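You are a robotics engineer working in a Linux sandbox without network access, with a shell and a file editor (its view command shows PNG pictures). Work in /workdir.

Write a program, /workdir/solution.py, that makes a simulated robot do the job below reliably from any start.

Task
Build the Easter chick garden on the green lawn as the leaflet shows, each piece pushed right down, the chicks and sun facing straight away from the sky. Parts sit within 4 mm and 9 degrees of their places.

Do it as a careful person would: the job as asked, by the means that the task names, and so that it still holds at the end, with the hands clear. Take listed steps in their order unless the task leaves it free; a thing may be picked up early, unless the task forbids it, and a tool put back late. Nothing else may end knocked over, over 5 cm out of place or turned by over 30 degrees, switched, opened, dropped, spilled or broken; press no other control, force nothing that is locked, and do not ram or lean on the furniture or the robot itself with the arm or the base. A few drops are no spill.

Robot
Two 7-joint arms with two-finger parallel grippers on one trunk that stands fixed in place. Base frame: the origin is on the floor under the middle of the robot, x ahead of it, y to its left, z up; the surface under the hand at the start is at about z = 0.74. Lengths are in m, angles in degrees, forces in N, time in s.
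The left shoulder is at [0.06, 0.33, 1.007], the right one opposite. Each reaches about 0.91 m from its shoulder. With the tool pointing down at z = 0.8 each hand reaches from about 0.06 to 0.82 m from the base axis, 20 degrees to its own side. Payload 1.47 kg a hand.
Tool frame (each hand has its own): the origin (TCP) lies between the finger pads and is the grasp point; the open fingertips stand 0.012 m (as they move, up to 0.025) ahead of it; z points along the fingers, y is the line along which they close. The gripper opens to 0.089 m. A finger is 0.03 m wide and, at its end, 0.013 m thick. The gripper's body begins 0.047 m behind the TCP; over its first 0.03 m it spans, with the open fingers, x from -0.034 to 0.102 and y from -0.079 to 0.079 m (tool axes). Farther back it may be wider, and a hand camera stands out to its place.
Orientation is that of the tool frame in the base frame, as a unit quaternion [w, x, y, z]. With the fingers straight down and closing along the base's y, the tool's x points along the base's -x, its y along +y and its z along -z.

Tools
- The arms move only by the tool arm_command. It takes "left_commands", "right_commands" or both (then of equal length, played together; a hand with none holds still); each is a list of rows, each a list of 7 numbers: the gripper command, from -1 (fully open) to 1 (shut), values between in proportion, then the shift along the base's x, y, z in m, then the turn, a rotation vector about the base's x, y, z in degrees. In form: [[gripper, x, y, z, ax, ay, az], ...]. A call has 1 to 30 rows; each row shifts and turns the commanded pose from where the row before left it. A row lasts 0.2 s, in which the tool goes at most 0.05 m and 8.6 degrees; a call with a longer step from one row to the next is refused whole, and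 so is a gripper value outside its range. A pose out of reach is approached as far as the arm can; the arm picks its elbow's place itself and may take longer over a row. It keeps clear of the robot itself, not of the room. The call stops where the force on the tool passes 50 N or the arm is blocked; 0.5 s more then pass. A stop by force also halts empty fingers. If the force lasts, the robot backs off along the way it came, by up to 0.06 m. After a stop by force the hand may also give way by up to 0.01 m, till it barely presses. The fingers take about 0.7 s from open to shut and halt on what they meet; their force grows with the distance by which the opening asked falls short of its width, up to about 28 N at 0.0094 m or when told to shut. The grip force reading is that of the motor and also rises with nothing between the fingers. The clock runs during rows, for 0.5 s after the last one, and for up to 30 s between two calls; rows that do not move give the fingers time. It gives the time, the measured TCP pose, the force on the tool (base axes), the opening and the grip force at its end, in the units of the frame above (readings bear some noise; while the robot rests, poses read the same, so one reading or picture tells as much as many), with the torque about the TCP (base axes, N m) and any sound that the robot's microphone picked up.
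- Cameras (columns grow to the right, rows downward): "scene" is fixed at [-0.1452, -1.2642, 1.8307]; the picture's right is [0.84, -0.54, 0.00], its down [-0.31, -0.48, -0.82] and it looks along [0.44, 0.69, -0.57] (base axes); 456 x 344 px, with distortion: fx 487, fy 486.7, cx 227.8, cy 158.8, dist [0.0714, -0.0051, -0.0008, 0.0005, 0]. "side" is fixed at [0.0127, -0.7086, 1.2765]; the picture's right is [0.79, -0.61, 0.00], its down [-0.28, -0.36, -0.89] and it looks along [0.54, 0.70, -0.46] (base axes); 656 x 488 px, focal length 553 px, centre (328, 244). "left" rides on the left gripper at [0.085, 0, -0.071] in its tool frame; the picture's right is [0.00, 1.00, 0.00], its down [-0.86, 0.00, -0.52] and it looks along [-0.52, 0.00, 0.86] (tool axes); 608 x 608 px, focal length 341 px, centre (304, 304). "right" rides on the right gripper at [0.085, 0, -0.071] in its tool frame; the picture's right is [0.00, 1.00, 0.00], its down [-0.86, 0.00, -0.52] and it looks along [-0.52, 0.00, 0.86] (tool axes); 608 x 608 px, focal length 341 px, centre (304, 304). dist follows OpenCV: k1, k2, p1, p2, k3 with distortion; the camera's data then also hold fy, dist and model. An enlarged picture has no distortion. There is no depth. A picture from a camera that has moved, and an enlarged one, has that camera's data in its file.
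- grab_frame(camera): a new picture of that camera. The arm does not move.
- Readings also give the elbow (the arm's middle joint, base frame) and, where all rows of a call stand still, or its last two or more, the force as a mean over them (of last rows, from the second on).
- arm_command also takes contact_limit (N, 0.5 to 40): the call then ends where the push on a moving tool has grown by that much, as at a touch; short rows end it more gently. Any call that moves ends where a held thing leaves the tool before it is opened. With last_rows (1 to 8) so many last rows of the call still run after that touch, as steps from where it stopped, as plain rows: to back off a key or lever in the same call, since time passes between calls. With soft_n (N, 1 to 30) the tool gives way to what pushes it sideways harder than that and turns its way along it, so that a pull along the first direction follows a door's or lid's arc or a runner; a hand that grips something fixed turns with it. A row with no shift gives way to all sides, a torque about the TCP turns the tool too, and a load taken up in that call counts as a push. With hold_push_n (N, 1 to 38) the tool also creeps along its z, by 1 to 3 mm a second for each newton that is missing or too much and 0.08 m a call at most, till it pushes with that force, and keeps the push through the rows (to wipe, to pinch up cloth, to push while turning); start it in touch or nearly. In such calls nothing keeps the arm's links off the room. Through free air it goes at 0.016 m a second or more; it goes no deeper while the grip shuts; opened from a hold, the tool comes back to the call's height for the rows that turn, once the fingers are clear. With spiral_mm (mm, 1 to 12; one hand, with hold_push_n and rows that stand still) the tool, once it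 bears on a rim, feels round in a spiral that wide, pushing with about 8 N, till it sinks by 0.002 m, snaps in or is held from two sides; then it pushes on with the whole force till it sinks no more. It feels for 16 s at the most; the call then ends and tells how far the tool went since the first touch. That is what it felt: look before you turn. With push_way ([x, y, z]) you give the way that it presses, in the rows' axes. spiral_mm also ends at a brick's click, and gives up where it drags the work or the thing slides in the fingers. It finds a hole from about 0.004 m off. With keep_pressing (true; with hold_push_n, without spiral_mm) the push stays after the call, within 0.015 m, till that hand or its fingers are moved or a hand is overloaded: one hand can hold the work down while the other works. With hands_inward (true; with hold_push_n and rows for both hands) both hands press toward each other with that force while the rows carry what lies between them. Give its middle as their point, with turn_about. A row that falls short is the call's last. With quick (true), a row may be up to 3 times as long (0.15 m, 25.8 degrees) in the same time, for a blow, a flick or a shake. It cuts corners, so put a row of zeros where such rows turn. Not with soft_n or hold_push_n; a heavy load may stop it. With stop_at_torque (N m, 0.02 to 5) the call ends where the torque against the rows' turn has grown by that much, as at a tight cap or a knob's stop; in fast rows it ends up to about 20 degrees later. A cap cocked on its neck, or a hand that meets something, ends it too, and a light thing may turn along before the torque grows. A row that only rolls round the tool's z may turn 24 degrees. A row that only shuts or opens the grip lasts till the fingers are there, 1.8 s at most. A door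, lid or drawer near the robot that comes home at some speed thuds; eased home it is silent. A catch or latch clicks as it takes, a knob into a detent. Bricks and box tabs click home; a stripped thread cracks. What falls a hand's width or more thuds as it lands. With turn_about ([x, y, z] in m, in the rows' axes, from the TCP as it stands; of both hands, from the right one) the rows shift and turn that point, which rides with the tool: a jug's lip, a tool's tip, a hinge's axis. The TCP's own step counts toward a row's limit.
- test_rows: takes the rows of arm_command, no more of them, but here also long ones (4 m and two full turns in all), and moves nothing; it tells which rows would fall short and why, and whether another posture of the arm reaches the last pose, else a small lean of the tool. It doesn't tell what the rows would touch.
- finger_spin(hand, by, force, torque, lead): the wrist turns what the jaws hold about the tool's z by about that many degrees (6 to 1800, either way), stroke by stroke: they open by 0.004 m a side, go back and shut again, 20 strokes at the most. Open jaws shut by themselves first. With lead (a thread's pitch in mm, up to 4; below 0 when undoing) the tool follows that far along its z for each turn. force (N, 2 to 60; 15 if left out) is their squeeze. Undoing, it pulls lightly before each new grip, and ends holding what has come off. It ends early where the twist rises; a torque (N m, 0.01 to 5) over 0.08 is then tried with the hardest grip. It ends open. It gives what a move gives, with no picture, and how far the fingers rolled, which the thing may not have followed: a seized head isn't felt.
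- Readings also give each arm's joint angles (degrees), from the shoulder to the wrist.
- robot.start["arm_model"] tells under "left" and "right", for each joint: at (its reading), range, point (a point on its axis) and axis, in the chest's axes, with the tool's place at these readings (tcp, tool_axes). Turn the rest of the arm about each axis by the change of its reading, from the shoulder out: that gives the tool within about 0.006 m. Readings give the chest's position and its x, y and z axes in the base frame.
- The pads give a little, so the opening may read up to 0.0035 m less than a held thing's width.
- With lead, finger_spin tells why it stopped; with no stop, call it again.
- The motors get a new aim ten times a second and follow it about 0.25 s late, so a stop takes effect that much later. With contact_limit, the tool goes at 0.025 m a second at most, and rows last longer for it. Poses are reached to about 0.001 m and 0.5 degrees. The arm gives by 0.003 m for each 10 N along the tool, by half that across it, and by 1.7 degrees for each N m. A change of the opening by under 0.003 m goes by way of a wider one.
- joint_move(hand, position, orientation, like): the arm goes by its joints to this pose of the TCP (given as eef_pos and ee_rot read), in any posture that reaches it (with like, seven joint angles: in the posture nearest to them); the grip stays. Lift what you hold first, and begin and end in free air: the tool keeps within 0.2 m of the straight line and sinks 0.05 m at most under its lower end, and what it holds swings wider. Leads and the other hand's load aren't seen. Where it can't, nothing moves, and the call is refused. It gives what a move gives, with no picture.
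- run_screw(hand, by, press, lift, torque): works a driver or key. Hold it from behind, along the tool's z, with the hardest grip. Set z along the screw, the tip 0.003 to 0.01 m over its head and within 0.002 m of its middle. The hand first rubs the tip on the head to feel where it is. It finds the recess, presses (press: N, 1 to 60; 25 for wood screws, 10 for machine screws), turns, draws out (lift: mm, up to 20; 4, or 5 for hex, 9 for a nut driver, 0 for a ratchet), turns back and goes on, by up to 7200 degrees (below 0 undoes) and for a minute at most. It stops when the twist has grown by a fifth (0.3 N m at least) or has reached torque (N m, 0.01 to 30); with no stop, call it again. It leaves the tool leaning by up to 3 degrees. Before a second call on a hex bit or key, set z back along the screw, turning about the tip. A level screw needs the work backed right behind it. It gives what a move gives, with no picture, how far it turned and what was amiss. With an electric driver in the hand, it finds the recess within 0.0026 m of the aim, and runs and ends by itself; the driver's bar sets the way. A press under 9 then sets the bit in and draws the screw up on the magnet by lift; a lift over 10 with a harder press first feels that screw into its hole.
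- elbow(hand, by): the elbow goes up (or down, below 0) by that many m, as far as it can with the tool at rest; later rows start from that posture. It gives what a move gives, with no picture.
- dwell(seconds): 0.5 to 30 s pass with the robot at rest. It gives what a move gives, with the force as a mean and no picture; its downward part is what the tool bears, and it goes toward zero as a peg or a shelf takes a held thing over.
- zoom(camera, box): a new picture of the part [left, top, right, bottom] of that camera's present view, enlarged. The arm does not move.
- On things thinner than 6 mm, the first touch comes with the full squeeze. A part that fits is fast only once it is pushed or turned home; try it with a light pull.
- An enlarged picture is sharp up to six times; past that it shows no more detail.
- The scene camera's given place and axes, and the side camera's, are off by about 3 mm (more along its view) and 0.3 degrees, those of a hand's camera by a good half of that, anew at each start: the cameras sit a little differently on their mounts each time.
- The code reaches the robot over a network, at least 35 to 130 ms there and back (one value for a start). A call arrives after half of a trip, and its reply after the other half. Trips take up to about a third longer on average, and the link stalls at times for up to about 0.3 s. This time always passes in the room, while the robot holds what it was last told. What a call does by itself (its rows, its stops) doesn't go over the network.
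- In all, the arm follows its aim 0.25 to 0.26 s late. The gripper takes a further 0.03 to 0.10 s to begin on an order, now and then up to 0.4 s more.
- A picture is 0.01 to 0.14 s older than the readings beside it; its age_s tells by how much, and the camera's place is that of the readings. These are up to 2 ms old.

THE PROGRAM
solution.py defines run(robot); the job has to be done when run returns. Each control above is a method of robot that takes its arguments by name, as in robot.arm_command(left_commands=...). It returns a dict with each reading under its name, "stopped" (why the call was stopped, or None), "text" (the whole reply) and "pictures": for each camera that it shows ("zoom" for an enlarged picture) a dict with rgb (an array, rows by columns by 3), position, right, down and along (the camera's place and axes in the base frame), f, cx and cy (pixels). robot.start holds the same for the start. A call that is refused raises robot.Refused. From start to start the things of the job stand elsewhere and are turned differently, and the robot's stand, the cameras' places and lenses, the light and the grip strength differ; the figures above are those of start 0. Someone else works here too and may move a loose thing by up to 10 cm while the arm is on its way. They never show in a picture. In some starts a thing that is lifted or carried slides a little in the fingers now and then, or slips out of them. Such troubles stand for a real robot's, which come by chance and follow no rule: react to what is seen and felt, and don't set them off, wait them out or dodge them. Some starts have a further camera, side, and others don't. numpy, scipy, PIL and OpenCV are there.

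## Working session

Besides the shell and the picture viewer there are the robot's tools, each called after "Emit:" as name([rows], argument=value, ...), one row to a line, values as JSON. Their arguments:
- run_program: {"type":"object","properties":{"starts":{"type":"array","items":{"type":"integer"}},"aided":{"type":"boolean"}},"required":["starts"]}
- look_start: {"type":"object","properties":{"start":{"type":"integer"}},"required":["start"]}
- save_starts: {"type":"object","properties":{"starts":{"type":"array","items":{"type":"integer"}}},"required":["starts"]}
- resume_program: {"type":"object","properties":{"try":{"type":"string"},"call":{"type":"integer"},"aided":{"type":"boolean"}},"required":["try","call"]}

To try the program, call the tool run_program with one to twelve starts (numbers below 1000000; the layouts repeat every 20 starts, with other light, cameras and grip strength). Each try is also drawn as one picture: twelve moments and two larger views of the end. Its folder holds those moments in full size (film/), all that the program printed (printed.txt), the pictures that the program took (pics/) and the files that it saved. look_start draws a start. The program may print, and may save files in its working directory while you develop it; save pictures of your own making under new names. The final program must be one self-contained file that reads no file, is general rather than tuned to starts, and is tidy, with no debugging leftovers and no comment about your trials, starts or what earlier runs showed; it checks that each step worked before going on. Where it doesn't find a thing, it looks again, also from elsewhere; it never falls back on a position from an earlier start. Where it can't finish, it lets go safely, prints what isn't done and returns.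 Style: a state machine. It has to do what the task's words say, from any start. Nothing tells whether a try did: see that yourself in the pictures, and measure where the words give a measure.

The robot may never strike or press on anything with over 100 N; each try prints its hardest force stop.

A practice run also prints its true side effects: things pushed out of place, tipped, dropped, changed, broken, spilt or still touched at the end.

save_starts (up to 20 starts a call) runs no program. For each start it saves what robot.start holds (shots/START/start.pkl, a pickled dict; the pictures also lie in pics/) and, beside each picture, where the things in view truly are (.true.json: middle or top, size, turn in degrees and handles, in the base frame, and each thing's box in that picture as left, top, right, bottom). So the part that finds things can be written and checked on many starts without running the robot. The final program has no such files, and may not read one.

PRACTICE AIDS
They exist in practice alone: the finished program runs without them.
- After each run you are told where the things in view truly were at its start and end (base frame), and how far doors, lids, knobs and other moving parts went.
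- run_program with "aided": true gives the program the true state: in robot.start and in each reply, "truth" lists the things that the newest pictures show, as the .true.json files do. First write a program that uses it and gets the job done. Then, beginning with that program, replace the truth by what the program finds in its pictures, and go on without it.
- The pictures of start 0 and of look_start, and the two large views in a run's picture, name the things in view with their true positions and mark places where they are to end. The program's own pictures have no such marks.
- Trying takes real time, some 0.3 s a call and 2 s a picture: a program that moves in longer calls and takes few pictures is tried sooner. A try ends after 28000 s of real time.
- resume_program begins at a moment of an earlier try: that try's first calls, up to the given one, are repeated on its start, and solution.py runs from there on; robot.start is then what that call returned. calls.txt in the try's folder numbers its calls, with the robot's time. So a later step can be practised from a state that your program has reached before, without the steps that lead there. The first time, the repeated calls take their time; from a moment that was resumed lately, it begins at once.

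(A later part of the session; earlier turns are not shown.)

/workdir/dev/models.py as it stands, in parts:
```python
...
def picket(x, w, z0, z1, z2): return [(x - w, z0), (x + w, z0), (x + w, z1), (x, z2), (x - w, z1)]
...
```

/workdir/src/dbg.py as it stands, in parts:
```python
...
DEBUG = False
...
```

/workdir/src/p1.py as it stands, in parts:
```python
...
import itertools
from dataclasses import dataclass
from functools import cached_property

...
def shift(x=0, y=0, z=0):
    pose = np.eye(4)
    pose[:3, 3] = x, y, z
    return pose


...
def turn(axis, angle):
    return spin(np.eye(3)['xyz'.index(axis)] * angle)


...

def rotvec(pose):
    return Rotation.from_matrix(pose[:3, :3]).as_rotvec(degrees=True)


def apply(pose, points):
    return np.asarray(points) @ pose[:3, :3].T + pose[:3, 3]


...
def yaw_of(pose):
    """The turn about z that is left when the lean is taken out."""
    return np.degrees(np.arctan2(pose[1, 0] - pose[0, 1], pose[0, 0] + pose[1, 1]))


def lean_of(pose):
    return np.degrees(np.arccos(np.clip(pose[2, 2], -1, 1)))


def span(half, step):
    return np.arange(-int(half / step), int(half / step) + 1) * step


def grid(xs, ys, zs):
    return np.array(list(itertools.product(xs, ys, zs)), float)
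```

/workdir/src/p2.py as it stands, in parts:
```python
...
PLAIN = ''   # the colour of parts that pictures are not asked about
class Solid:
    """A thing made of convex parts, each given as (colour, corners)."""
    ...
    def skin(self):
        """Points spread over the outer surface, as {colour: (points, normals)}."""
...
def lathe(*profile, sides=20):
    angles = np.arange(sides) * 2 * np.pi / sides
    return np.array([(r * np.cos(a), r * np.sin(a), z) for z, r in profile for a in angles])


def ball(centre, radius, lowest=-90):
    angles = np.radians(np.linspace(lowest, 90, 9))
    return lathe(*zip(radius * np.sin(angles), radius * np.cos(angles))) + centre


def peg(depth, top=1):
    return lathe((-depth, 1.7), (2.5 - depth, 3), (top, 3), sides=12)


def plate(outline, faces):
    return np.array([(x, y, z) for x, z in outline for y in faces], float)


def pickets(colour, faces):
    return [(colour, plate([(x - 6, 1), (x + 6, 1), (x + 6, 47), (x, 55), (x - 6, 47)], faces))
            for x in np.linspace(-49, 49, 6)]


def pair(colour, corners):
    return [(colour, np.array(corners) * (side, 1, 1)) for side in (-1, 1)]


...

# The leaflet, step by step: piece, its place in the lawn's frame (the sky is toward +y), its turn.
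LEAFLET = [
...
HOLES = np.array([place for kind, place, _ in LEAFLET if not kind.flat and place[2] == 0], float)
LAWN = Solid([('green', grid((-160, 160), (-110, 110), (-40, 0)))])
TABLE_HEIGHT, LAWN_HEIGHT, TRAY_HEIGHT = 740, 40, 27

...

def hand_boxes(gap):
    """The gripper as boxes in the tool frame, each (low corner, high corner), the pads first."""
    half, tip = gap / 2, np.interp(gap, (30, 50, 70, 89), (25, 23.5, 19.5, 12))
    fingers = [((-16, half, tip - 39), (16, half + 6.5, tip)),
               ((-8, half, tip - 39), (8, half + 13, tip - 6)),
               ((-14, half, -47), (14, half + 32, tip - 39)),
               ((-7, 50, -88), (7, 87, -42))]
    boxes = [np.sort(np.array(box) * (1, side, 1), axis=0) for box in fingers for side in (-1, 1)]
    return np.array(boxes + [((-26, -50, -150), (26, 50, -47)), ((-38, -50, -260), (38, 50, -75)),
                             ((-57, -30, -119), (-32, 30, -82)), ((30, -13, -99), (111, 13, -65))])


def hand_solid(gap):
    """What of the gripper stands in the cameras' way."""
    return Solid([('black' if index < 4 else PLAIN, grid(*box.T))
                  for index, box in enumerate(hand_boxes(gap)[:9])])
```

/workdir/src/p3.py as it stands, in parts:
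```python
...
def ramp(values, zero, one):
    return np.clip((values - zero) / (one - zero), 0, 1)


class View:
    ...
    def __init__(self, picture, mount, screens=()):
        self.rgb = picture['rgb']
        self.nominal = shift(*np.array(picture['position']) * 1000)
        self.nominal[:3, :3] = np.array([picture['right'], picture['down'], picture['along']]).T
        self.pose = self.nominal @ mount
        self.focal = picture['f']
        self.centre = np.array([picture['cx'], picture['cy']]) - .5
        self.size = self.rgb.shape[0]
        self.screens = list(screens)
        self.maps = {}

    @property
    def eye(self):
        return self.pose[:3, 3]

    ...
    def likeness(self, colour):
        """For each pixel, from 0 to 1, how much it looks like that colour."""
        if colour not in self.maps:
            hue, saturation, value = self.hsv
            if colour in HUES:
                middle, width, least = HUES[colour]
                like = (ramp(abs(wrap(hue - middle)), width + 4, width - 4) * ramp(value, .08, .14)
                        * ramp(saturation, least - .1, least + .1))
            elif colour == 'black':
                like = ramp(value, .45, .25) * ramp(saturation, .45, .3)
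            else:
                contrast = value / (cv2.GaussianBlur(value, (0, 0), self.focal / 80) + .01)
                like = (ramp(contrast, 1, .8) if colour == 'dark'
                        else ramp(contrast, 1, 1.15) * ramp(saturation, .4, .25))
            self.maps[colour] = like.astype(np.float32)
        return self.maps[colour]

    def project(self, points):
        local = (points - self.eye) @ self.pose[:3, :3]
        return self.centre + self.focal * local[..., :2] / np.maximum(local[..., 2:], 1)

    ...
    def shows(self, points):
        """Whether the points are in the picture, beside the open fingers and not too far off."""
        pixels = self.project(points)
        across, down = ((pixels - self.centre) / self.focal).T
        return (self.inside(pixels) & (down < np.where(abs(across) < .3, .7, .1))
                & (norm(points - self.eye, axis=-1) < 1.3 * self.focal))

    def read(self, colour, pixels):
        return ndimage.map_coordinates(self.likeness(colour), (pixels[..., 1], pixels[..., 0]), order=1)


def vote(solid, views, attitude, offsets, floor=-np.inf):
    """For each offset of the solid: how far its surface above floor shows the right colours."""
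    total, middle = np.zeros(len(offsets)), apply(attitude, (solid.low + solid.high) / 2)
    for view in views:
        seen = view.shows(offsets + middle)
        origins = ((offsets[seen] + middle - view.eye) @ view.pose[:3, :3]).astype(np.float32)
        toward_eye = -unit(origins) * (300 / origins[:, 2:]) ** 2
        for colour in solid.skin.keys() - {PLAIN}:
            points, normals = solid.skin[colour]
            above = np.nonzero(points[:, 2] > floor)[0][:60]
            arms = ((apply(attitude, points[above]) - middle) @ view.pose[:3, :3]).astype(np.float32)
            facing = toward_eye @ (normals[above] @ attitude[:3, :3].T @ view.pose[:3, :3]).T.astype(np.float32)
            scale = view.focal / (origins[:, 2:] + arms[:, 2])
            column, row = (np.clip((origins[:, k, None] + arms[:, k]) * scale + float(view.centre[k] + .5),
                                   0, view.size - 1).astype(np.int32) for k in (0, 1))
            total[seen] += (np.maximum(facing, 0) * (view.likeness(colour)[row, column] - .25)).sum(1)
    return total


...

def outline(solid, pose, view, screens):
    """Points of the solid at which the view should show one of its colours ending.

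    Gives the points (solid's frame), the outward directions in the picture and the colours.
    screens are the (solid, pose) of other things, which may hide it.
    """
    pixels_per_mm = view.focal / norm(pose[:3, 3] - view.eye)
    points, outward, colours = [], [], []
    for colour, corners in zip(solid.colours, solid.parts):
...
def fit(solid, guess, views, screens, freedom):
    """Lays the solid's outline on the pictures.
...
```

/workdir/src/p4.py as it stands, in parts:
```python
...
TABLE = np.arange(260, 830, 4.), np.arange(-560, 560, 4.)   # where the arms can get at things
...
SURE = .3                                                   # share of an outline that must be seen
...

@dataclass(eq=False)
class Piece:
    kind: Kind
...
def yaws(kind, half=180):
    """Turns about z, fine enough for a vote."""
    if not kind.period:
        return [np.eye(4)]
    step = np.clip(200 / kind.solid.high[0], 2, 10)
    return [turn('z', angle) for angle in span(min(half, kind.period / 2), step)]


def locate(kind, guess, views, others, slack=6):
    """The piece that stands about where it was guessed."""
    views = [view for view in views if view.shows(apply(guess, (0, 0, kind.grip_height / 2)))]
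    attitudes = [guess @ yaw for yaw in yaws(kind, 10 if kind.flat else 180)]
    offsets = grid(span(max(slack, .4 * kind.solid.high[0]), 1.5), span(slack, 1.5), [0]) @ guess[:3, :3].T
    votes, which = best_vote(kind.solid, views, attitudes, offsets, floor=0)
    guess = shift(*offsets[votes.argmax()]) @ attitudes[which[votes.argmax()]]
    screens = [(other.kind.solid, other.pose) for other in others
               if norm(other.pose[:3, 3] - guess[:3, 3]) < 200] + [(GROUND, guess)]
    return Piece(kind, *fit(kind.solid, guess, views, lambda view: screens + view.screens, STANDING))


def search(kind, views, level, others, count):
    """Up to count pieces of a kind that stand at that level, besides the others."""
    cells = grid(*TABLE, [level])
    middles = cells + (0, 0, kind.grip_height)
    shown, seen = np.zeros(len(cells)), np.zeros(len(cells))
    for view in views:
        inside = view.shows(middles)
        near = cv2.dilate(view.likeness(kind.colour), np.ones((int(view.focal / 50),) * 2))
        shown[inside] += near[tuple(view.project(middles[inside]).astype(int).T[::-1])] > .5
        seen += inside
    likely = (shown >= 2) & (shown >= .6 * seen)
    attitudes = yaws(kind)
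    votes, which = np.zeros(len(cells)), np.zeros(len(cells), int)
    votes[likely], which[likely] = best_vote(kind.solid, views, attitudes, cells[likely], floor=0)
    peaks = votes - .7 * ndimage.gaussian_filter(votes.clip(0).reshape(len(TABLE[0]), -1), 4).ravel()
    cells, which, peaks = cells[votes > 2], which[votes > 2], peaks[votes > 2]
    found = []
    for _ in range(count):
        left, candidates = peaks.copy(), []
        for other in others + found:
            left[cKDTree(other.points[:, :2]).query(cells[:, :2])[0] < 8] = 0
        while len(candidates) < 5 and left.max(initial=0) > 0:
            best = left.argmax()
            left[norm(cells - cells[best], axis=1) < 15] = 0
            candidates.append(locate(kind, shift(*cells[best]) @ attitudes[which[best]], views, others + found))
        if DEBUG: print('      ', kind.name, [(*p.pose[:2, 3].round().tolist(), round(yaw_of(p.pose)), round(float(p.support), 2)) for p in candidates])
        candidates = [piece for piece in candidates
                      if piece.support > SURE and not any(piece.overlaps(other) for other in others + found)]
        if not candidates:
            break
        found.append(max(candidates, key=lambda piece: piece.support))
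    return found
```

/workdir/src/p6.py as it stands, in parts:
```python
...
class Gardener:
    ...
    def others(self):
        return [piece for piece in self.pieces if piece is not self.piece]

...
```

View /workdir/v/a.png

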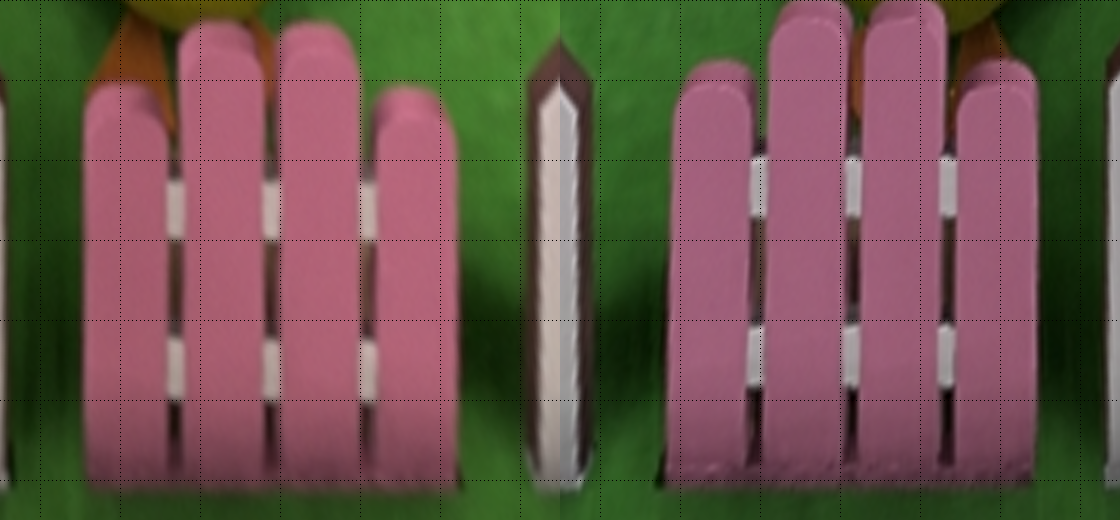

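```bash
cd /workdir && mkdir -p old && cp -r src old/src_v1 && python - <<'E'
s=open('src/p1.py').read()
s=s.replace('''from dataclasses import dataclass
''','''from collections import namedtuple
from dataclasses import dataclass
''')
s=s.replace('''def rotvec(pose):''','''def moved(pose, offsets):
    """The pose, shifted by each of the offsets."""
    poses = np.repeat(pose[None], len(offsets), axis=0)
    poses[:, :3, 3] += offsets
    return poses


def rotvec(pose):''')
open('src/p1.py','w').write(s)

s=open('src/p2.py').read()
a=s.index('@dataclass(eq=False)\nclass Kind'); b=s.index('# The leaflet, step by step')
s=s[:a]+'''Grip = namedtuple('Grip', 'point axis width')   # where the fingers close, along what, and on how much


def across(height, width, angles=range(0, 180, 15)):
    """Grips across a piece's upright axis, turned by these angles from y."""
    return [Grip((0, 0, height), turn('z', angle)[:3, 1], width) for angle in angles]


def on_faces(thickness, *spots):
    return [Grip((x, 0, z), (0, 1, 0), thickness) for x, z in spots]


@dataclass(eq=False)
class Kind:
    """A sort of piece. Its origin lies where it is seated; z is up and it faces along -y."""
    name: str
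    solid: Solid
    grips: list             # for a piece that stands in a hole or slot
    spare_grips: list       # for one that does not
    period: int = 0         # turn after which it looks the same; 0 if round
    flat: bool = False      # stands on a tab in a slot, not on a peg

    @property
    def depth(self):
        return -self.solid.low[2]

    @property
    def colour(self):
        return self.solid.colours[0]

    @property
    def core(self):
        """The middle of what has its main colour."""
        return self.solid.skin[self.colour][0].mean(0)


def tulip(colour):
    blossom = lathe((28, 3), (31, 8.5), (37, 11.2), (46, 11.2), (54, 9.5))
    solid = Solid([(colour, blossom), ('green', peg(16, 29))])
    return Kind(colour + ' tulip', solid, across(43.5, 22), across(42, 22))


RED, PURPLE, PINK = tulip('red'), tulip('purple'), tulip('pink')
NEST = Kind('nest', Solid([
    ('raffia', lathe((0, 16), (4, 22), (8, 25.5), (17, 25.5), (21, 23.5))),
    ('wood', peg(14))]), across(15, 50), across(13, 50))
EGG = Kind('egg', Solid([
    ('blue', lathe((0, 8), (4, 11.5), (9, 14), (15, 15), (22, 14.4), (28, 12.8), (33, 10.2),
                   (37, 6.8), (39.3, 3.5), (40.2, 0))),
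    ('wood', peg(9.7))]), across(25, 30), across(18, 30))
SUN = Kind('sun', Solid([
    ('gold', apply(shift(z=100) @ turn('x', 90), lathe((-4, 19.5), (4, 19.5)))),
    *[('gold', apply(shift(z=100) @ turn('y', angle), plate([(-4, 18), (4, 18), (0, 28.5)], (-1, 1))))
      for angle in range(0, 360, 30)],
    ('green', lathe((0, 11), (3, 11), (7, 9), (10, 4))),
    ('wood', peg(14, 82))]), on_faces(8, (0, 102)), on_faces(8, (0, 102)) + across(45, 6), 180)
SKY = Kind('sky', Solid([
    ('blue', grid((-125, 125), (-2.5, 2.5), (-16, 124))),
    ('green', grid((-125, 125), (-2.55, -2.5), (-16, 11))),
    (PLAIN, grid((-125, 125), (-2.55, -2.5), (11, 21)))]), on_faces(5, (0, 108)),
    on_faces(5, (0, 108), (-70, 108), (70, 108), (-110, 54), (110, 54), (0, 0)), 360, True)
BODY = Kind('chick body', Solid([
    ('yellow', lathe((0, 12), (4, 16.3), (10, 19.5), (18, 20.7), (26, 19.8), (33, 17.2),
                     (39, 13), (44.3, 7.8))),
    *pair('yellow', [(x, y, z) for x in (21, 23)
                     for y, z in ((-9.5, 20), (-6, 27), (2, 29.5), (19, 20), (-2, 12.5), (-7, 14))]),
    ('yellow', [(x, y, z) for x in (-2, 2) for y, z in ((16, 20), (16, 29), (30, 34.5), (30, 32))]),
    *pair('orange', [(x, y, z) for z in (0, 2) for x, y in ((6.5, -10), (11.3, -21), (18.7, -23))]),
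    *pair('orange', [(x, y, z) for z in (0, 2) for x, y in ((6.5, -10), (11.3, -21), (6.5, -26.5))]),
    ('wood', peg(13.7))]), across(23.5, 46, [90]), across(19, 46), 360)
HEAD = Kind('chick head', Solid([
    ('yellow', ball((0, 0, 13.3), 15.9, -57)),
    ('orange', [(-4.8, -14.5, 12.3), (4.8, -14.5, 12.3), (0, -14.5, 7.5), (0, -14.5, 17.1),
                (0, -25.5, 12.3)]),
    *pair(PLAIN, ball((7.4, -11, 20.3), 3.4)),
    ('wood', peg(13))]), across(16.5, 31, [75, 90, 105]), across(13.5, 31), 360)
WICKET = Kind('wicket', Solid([
    *[('pink', picket(x, 5, top, 4, 2, (-1.5, 1.5))) for x, top in ((-18, 47), (-6, 55), (6, 55), (18, 47))],
    ('pink', grid((-23, 23), (-1.5, 1.5), (-16, 1)))]), on_faces(3, (0, 45)),
    on_faces(3, (0, 45), (-12, 20), (12, 20), (0, -5)) + across(2, 46, [90]), 180, True)
PANEL = Kind('fence panel', Solid([
    *[(colour, picket(x, 6, 55, 8, 0, faces)) for x in np.linspace(-49, 49, 6)
      for colour, faces in (('light', (-1.5, -1.4)), ('light', (1.4, 1.5)), ('dark', (-1.4, 1.4)))],
    *[('light', grid((-49, 49), (-1.5, 1.5), rail)) for rail in ((11, 18), (31, 38))],
    (PLAIN, grid((-55, 55), (-1.5, 1.5), (-16, 1)))]), on_faces(3, (0, 43.5)),
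    on_faces(3, (0, 43.5), (-39, 43.5), (39, 43.5), (-44, 24), (44, 24), (0, -5))
    + [Grip((x, 0, 19.5), (0, 0, 1), 71) for x in (-39.2, 0, 39.2)], 180, True)

'''+s[b:]
a=s.index('def pickets('); b=s.index('def pair(')
s=s[:a]+'''def picket(x, half, top, taper, blunt, faces):
    return plate([(x + side * dx, z) for side in (-1, 1)
                  for dx, z in ((half, 1), (half, top - taper), (blunt, top))], faces)


'''+s[b:]
s=s.replace('''LAWN = Solid([('green', grid((-160, 160), (-110, 110), (-40, 0)))])
TABLE_HEIGHT, LAWN_HEIGHT, TRAY_HEIGHT = 740, 40, 27''','''LAWN_SIZE = np.array([320, 220])
TABLE_HEIGHT, LAWN_HEIGHT, TRAY_HEIGHT = 740, 40, 27''')
s=s.replace('''def hand_boxes(gap):
    """The gripper as boxes in the tool frame, each (low corner, high corner), the pads first."""
    half, tip = gap / 2, np.interp(gap, (30, 50, 70, 89), (25, 23.5, 19.5, 12))
''','''def fingertip(gap):
    """How far the fingertips stand ahead of the tool's origin."""
    return np.interp(gap, (30, 50, 70, 89), (25, 23.5, 19.5, 12))


@lru_cache(maxsize=None)
def hand_boxes(gap):
    """The gripper as boxes in the tool frame, each (low corner, high corner), the pads first."""
    half, tip = gap / 2, fingertip(gap)
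''')
s=s.replace('''def hand_solid(gap):
    """What of the gripper stands in the cameras' way."""
    return Solid([('black' if index < 4 else PLAIN, grid(*box.T))
                  for index, box in enumerate(hand_boxes(gap)[:9])])
''','''@lru_cache(maxsize=None)
def hand_corners(gap):
    return np.vstack([grid(*box.T) for box in hand_boxes(gap)])


def hand_solid(gap, boxes=9):
    """The gripper; without further boxes, just what stands in the cameras' way."""
    return Solid([(PLAIN, grid(*box.T)) for box in hand_boxes(gap)[:boxes]])
''')
open('src/p2.py','w').write(s)
s=open('src/p1.py').read().replace('from functools import cached_property','from functools import cached_property, lru_cache'); open('src/p1.py','w').write(s)

s=open('src/p3.py').read()
s=s.replace('''            elif colour == 'black':
                like = ramp(value, .45, .25) * ramp(saturation, .45, .3)
''','''            elif colour == 'grey':
                like = ramp(saturation, .35, .25)
''')
s=s.replace('''        self.maps = {}

''','''        self.maps, self.blank = {}, np.zeros((self.size, self.size), np.uint8)

''',1)
s=s.replace('''    def project(self, points):''','''    def blank_out(self, things):
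        """Leaves what these (solid, pose) cover out of all later votes."""
        for solid, pose in things:
            for corners in solid.parts:
                pixels = self.project(apply(pose, corners)).clip(-1e4, 1e4).astype(np.int32)
                cv2.fillConvexPoly(self.blank, cv2.convexHull(pixels), 1)
        self.blank = cv2.dilate(self.blank, np.ones((5, 5)))

    def merit(self, colour, blur):
        """For each pixel, how far it speaks for or against a thing of that colour being there."""
        if (colour, blur) not in self.maps:
            merit = np.where(self.blank, 0, self.likeness(colour) - .25).astype(np.float32)
            self.maps[colour, blur] = cv2.GaussianBlur(merit, (0, 0), blur * self.focal) if blur else merit
        return self.maps[colour, blur]

    def project(self, points):''')
a=s.index('def vote('); b=s.index('def outline(')
s=s[:a]+'''def vote(solid, views, poses, floor=-np.inf, blur=0):
    """For each pose of the solid: how far its surface above floor shows the right colours."""
    total, middles = np.zeros(len(poses)), poses[:, :3] @ np.r_[(solid.low + solid.high) / 2, 1]
    for view in views:
        seen = view.shows(middles)
        local = (inv(view.pose)[:3] @ poses[seen]).astype(np.float32)
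        toward_eye = np.einsum('nij,ni->nj', poses[seen, :3, :3], view.eye - middles[seen])
        toward_eye = (toward_eye * 300 ** 2 / norm(toward_eye, axis=1, keepdims=True) ** 3).astype(np.float32)
        for colour in solid.skin.keys() - {PLAIN}:
            points, normals = solid.skin[colour]
            above = np.nonzero(points[:, 2] > floor)[0][:60]
            points = np.c_[points[above], np.ones(len(above))].astype(np.float32)
            x, y, z = (local[:, k] @ points.T for k in range(3))
            scale = view.focal / np.maximum(z, 1)
            column, row = (np.clip(value * scale + float(centre + .5), 0, view.size - 1).astype(np.int32)
                           for value, centre in zip((x, y), view.centre))
            facing = np.maximum(toward_eye @ normals[above].T.astype(np.float32), 0)
            total[seen] += (facing * view.merit(colour, blur)[row, column]).sum(1)
    return total


def best_vote(solid, views, attitudes, offsets):
    """For each offset of a standing solid: the best vote over the attitudes, and which one got it."""
    votes = np.array([vote(solid, views, moved(attitude, offsets), floor=0) for attitude in attitudes])
    return votes.max(0), votes.argmax(0)


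def climb(solid, views, poses, spread):
    """Moves each pose by ever smaller random steps to a better vote; gives the poses, the best first."""
    dice, middle = np.random.default_rng(0), np.r_[(solid.low + solid.high) / 2, 1]
    for scale in np.geomspace(1, .12, 12):
        trials = np.repeat(poses, 100, axis=0)
        steps = dice.normal(size=(len(trials), 6)) * dice.random((len(trials), 1)) * spread * scale
        steps[::100] = 0
        middles = trials[:, :3] @ middle + steps[:, :3]
        trials[:, :3, :3] = Rotation.from_rotvec(steps[:, 3:], degrees=True).as_matrix() @ trials[:, :3, :3]
        trials[:, :3, 3] += middles - trials[:, :3] @ middle
        votes = vote(solid, views, trials, blur=.012 if scale > .5 else 0).reshape(-1, 100)
        poses = trials[np.arange(0, len(trials), 100) + votes.argmax(1)]
    return poses[np.argsort(-votes.max(1))]


'''+s[b:]
open('src/p3.py','w').write(s)

s=open('src/p4.py').read()
s=s.replace("(0, 0, kind.grip_height / 2)","kind.core").replace(", floor=0)",")")
a=s.index('def search('); b=s.index('    attitudes = yaws(kind)\n')
s=s[:a]+'''def show_colour(colour, points, views, blot):
    """Whether at least two of the views, and most that see them, show the colour near the points."""
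    shown, seen = np.zeros(len(points)), np.zeros(len(points))
    for view in views:
        inside = view.shows(points)
        near = cv2.dilate(view.likeness(colour), np.ones((int(view.focal * blot) + 1,) * 2))
        shown[inside] += near[tuple(view.project(points[inside]).astype(int).T[::-1])] > .5
        seen += inside
    return (shown >= 2) & (shown >= .6 * seen)


def search(kind, views, level, others, count):
    """Up to count pieces of a kind that stand at that level, besides the others."""
    cells = grid(*TABLE, [level])
    likely = show_colour(kind.colour, cells + kind.grips[0].point, views, .017)
'''+s[b:]
s=s.replace('''        if DEBUG: print('      ', kind.name, [(*p.pose[:2, 3].round().tolist(), round(yaw_of(p.pose)), round(float(p.support), 2)) for p in candidates])
''','')
s=s.rstrip('\n')+'''


def seek(kind, views, spot, reach, others, relief):
    """The piece that lies within reach of a spot, in whatever attitude, or None."""
    solid, dice = kind.solid, np.random.default_rng(0)
    screens = [(other.kind.solid, other.pose) for other in others]
    cells = grid(spot[0] + span(reach, 5), spot[1] + span(reach, 5), np.arange(2, 90, 6))
    cells[:, 2] += relief.under(cells)
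    promise = np.zeros(len(cells))
    for view in views:
        view.blank_out(screens + view.screens)
        inside = view.shows(cells)
        promise[inside] += view.merit(kind.colour, .015)[tuple(view.project(cells[inside]).astype(int).T[::-1])]
    if promise.max() <= 0:
        return None
    chance = promise.clip(0) ** 3
    poses = moved(np.eye(4), cells[dice.choice(len(cells), 40000, p=chance / chance.sum())])
    poses[:, :3, :3] = Rotation.random(len(poses), random_state=0).as_matrix()
    poses = poses @ shift(*-kind.core)
    poses = distinct(kind, poses[np.argsort(-vote(solid, views, poses, blur=.012))], 60, 20)
    poses = distinct(kind, climb(solid, views, poses, (12, 12, 12, 30, 30, 30)), 6, 8)
    middle = shift(*(solid.low + solid.high) / 2)
    poses = np.vstack([poses, poses[:2] @ middle @ turn('x', 180) @ inv(middle)])
    freedom = 5, 5, 5, 10, 10, 10 if kind.period else .1
    found = [Piece(kind, *fit(solid, pose, views, lambda view: screens + view.screens, freedom)) for pose in poses]
    if DEBUG: print('      ', kind.name, [(*apply(p.pose, kind.core).round().astype(int).tolist(), round(lean_of(p.pose)), round(float(p.support), 2)) for p in found])
    piece = max(found, key=lambda piece: piece.support)
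    gap = (piece.points[:, 2] - relief.under(piece.points)).min()
    if abs(gap) < 4:
        piece.pose = shift(z=-gap) @ piece.pose
    return piece if piece.support > SURE * .7 else None


def distinct(kind, poses, count, apart):
    """The first poses that differ from each other."""
    high = kind.solid.high * (1, 0, 1) if kind.period else kind.solid.high * (0, 0, 1)
    marks = poses[:, :3] @ np.c_[[high, kind.solid.low * (0, 1 if kind.period else 0, 1)], [1, 1]].T
    left, chosen = np.ones(len(poses), bool), []
    while len(chosen) < count and left.any():
        chosen.append(left.argmax())
        left &= norm(marks - marks[chosen[-1]], axis=1).max(1) > apart
    return poses[chosen]


class Relief:
    """The heights of the table, the trays and the lawn."""

    def __init__(self, lawn, views, pieces):
        table = lawn[2, 3] - LAWN_HEIGHT
        cells = grid(*TABLE, [table + TRAY_HEIGHT])
        trays = show_colour('grey', cells, views, 0)
        for piece in pieces:
            trays |= cKDTree(piece.points[:, :2]).query(cells[:, :2], distance_upper_bound=9)[0] < 9
        trays = ndimage.binary_fill_holes(ndimage.median_filter(trays.reshape(len(TABLE[0]), -1), 5))
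        on_lawn = (abs(apply(inv(lawn), cells)[:, :2]) < LAWN_SIZE / 2).all(1).reshape(trays.shape)
        self.heights = table + np.where(on_lawn, LAWN_HEIGHT, TRAY_HEIGHT * trays)

    def under(self, points):
        return self.heights[tuple(np.clip((points[:, k] - TABLE[k][0]) / 4 + .5, 0, len(TABLE[k]) - 1).astype(int)
                                  for k in (0, 1))]
'''
open('src/p4.py','w').write(s+'\n\n')
E
cat dev/t3.py | head -30
```

```text
from t import *
ims=[]
J=dict(egg=(EGG,'left',(135,45),0),panel=(PANEL,'left',(225,135),0),sun=(SUN,'left',(135,45),-25),tulip=(PURPLE,'right',(-135,-45),0),head=(HEAD,'right',(-135,-45),0),body=(BODY,'right',(-135,-45),0))
for n in (20,21,22,23):
    log,c=survey(n)
    for name,(k,h,hs,pitch) in J.items():
        V=[];S={};sh=[];H_=[]
        for hd in hs:
            tag,o,r,p,zs=log[f'{name} {hd}']; v=View(zs[0],c[o][1]); H=toolpose(r,h); gap=r[h+'_finger_gap']*1000
            v.pose=inv(H)@v.pose; V.append(v); H_.append(H)
        G=turn('y',180)@shift(z=-14)@turn('y',pitch)@shift(z=1-k.grip_height)@turn('z',0 if k.closing[0]==0 else -90)
        hand=hand_solid(gap); pads=hand
        for v,H in zip(V,H_):
            P,s=fit(pads,np.eye(4),[v],lambda v:[(k.solid,G)],(3,3,3,.01,.01,.01))
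            sh.append((P[:3,3]@v.pose[:3,:2]).round(2).tolist()+[round(s,2)]); 
            v.pose=inv(P)@v.pose
        t0=time.time()
        atts=[shift(z=14)@turn('y',a)@shift(z=-14)@G for a in span(40,4)]; offs=grid(span(12,1.5),[0],span(12,1.5))
        sc,wh=best_vote(k.solid,V,atts,offs); i=sc.argmax(); G1=shift(*offs[i])@atts[wh[i]]
        F,s=fit(k.solid,G1,V,lambda v:[(hand,np.eye(4))],(5,.2,5,.3,10,.3) if k.flat else (5,5,5,10,10,10)); D=inv(G)@F; D1=inv(G)@G1
        print(n,f'{name:6s}',sh,'vote',D1[:3,3],rotvec(D1).round(),sc.max().round(2),'fit',D[:3,3],rotvec(D),round(s,2),round(time.time()-t0,1))
        if n==21: ims+=[overlay(v,[(pads,np.eye(4))],[(k.solid,F)])//2+overlay(v,[(k.solid,F)],[(hand,np.eye(4))])//2 for v in V]
cv2.imwrite('../v/a.png',tile(ims,4,480))
```

```bash
cd /workdir; ls -la . src dev old old/src_v1; cat build.sh; wc -l src/*.py
```

```text
.:
total 152
drwxr-xr-x 11 agent agent  4096 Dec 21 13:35 .
drwxr-xr-x 22 root  root   4096 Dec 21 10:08 ..
drwxr-xr-x  2 agent agent  4096 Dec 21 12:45 __pycache__
-rw-r--r--  1 agent agent   801 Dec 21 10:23 an1.py
-rw-r--r--  1 agent agent  4097 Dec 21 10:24 an2.py
-rw-r--r--  1 agent agent  1173 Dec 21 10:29 an3.py
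-rw-r--r--  1 agent agent  2107 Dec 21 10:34 an4.py
-rw-r--r--  1 agent agent   372 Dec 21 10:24 best4.pkl
-rw-r--r--  1 agent agent   115 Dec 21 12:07 build.sh
drwxr-xr-x  2 agent agent  4096 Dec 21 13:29 dev
-rw-r--r--  1 agent agent  3181 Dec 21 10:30 lib0.py
-rw-r--r--  1 agent agent  1212 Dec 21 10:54 lib1.py
-rw-r--r--  1 agent agent   794 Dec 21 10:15 mont.py
drwxr-xr-x  3 agent agent  4096 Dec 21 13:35 old
drwxr-xr-x  2 agent agent  4096 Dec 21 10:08 pics
-rw-r--r--  1 agent agent   171 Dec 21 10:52 pp.sh
drwxr-xr-x 30 agent agent  4096 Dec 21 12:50 runs
drwxr-xr-x 22 agent agent  4096 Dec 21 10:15 shots
-rw-r--r--  1 agent agent 56520 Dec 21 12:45 solution.py
drwxr-xr-x  2 agent agent  4096 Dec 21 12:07 src
drwxr-xr-x  3 agent agent  4096 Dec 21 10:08 start0
-rw-r--r--  1 agent agent   587 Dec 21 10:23 sv.py
-rw-r--r--  1 agent agent   454 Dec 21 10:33 sv2.py
drwxr-xr-x  2 agent agent  4096 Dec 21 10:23 v

dev:
total 92
drwxr-xr-x  2 agent agent 4096 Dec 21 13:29 .
drwxr-xr-x 11 agent agent 4096 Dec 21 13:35 ..
-rw-r--r--  1 agent agent 4633 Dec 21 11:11 base.py
-rw-r--r--  1 agent agent 3439 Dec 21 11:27 cal.py
-rw-r--r--  1 agent agent 1030 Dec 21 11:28 cal2.py
-rw-r--r--  1 agent agent 1243 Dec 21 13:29 checks.py
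-rw-r--r--  1 agent agent 2234 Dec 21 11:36 col.py
-rw-r--r--  1 agent agent 3871 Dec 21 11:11 e1.py
-rw-r--r--  1 agent agent 1685 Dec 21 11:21 e2.py
-rw-r--r--  1 agent agent 1799 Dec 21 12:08 mock.py
-rw-r--r--  1 agent agent 4949 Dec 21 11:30 models.py
-rw-r--r--  1 agent agent  527 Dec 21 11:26 own.py
-rw-r--r--  1 agent agent 2298 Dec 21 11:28 shape.py
-rw-r--r--  1 agent agent  721 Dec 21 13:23 slides.py
-rw-r--r--  1 agent agent 2026 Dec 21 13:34 t.py
-rw-r--r--  1 agent agent  722 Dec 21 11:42 t1.py
-rw-r--r--  1 agent agent  956 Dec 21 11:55 t2.py
-rw-r--r--  1 agent agent 1602 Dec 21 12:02 t3.py
-rw-r--r--  1 agent agent  729 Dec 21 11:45 t4.py
-rw-r--r--  1 agent agent 1238 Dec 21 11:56 t5.py
-rw-r--r--  1 agent agent  816 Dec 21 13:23 track.py

old:
total 12
drwxr-xr-x  3 agent agent 4096 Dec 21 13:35 .
drwxr-xr-x 11 agent agent 4096 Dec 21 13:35 ..
drwxr-xr-x  2 agent agent 4096 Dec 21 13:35 src_v1

old/src_v1:
total 72
drwxr-xr-x 2 agent agent  4096 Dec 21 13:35 .
drwxr-xr-x 3 agent agent  4096 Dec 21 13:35 ..
-rw-r--r-- 1 agent agent  2414 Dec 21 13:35 dbg.py
-rw-r--r-- 1 agent agent  1656 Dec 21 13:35 p1.py
-rw-r--r-- 1 agent agent  8588 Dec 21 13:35 p2.py
-rw-r--r-- 1 agent agent 12212 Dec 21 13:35 p3.py
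-rw-r--r-- 1 agent agent  3677 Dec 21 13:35 p4.py
-rw-r--r-- 1 agent agent  7624 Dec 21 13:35 p5.py
-rw-r--r-- 1 agent agent 20349 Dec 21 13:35 p6.py

src:
total 80
drwxr-xr-x  2 agent agent  4096 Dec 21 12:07 .
drwxr-xr-x 11 agent agent  4096 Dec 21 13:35 ..
-rw-r--r--  1 agent agent  2414 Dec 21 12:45 dbg.py
-rw-r--r--  1 agent agent  1886 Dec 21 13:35 p1.py
-rw-r--r--  1 agent agent  9961 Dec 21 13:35 p2.py
-rw-r--r--  1 agent agent 14039 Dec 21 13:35 p3.py
-rw-r--r--  1 agent agent  6898 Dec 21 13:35 p4.py
-rw-r--r--  1 agent agent  7624 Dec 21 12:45 p5.py
-rw-r--r--  1 agent agent 20349 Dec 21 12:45 p6.py
cd /workdir && cat src/p[1-9].py src/dbg.py > solution.py && python -m py_compile solution.py && wc -l solution.py
   49 src/dbg.py
   80 src/p1.py
  209 src/p2.py
  273 src/p3.py
  139 src/p4.py
  168 src/p5.py
  411 src/p6.py
 1329 total
```

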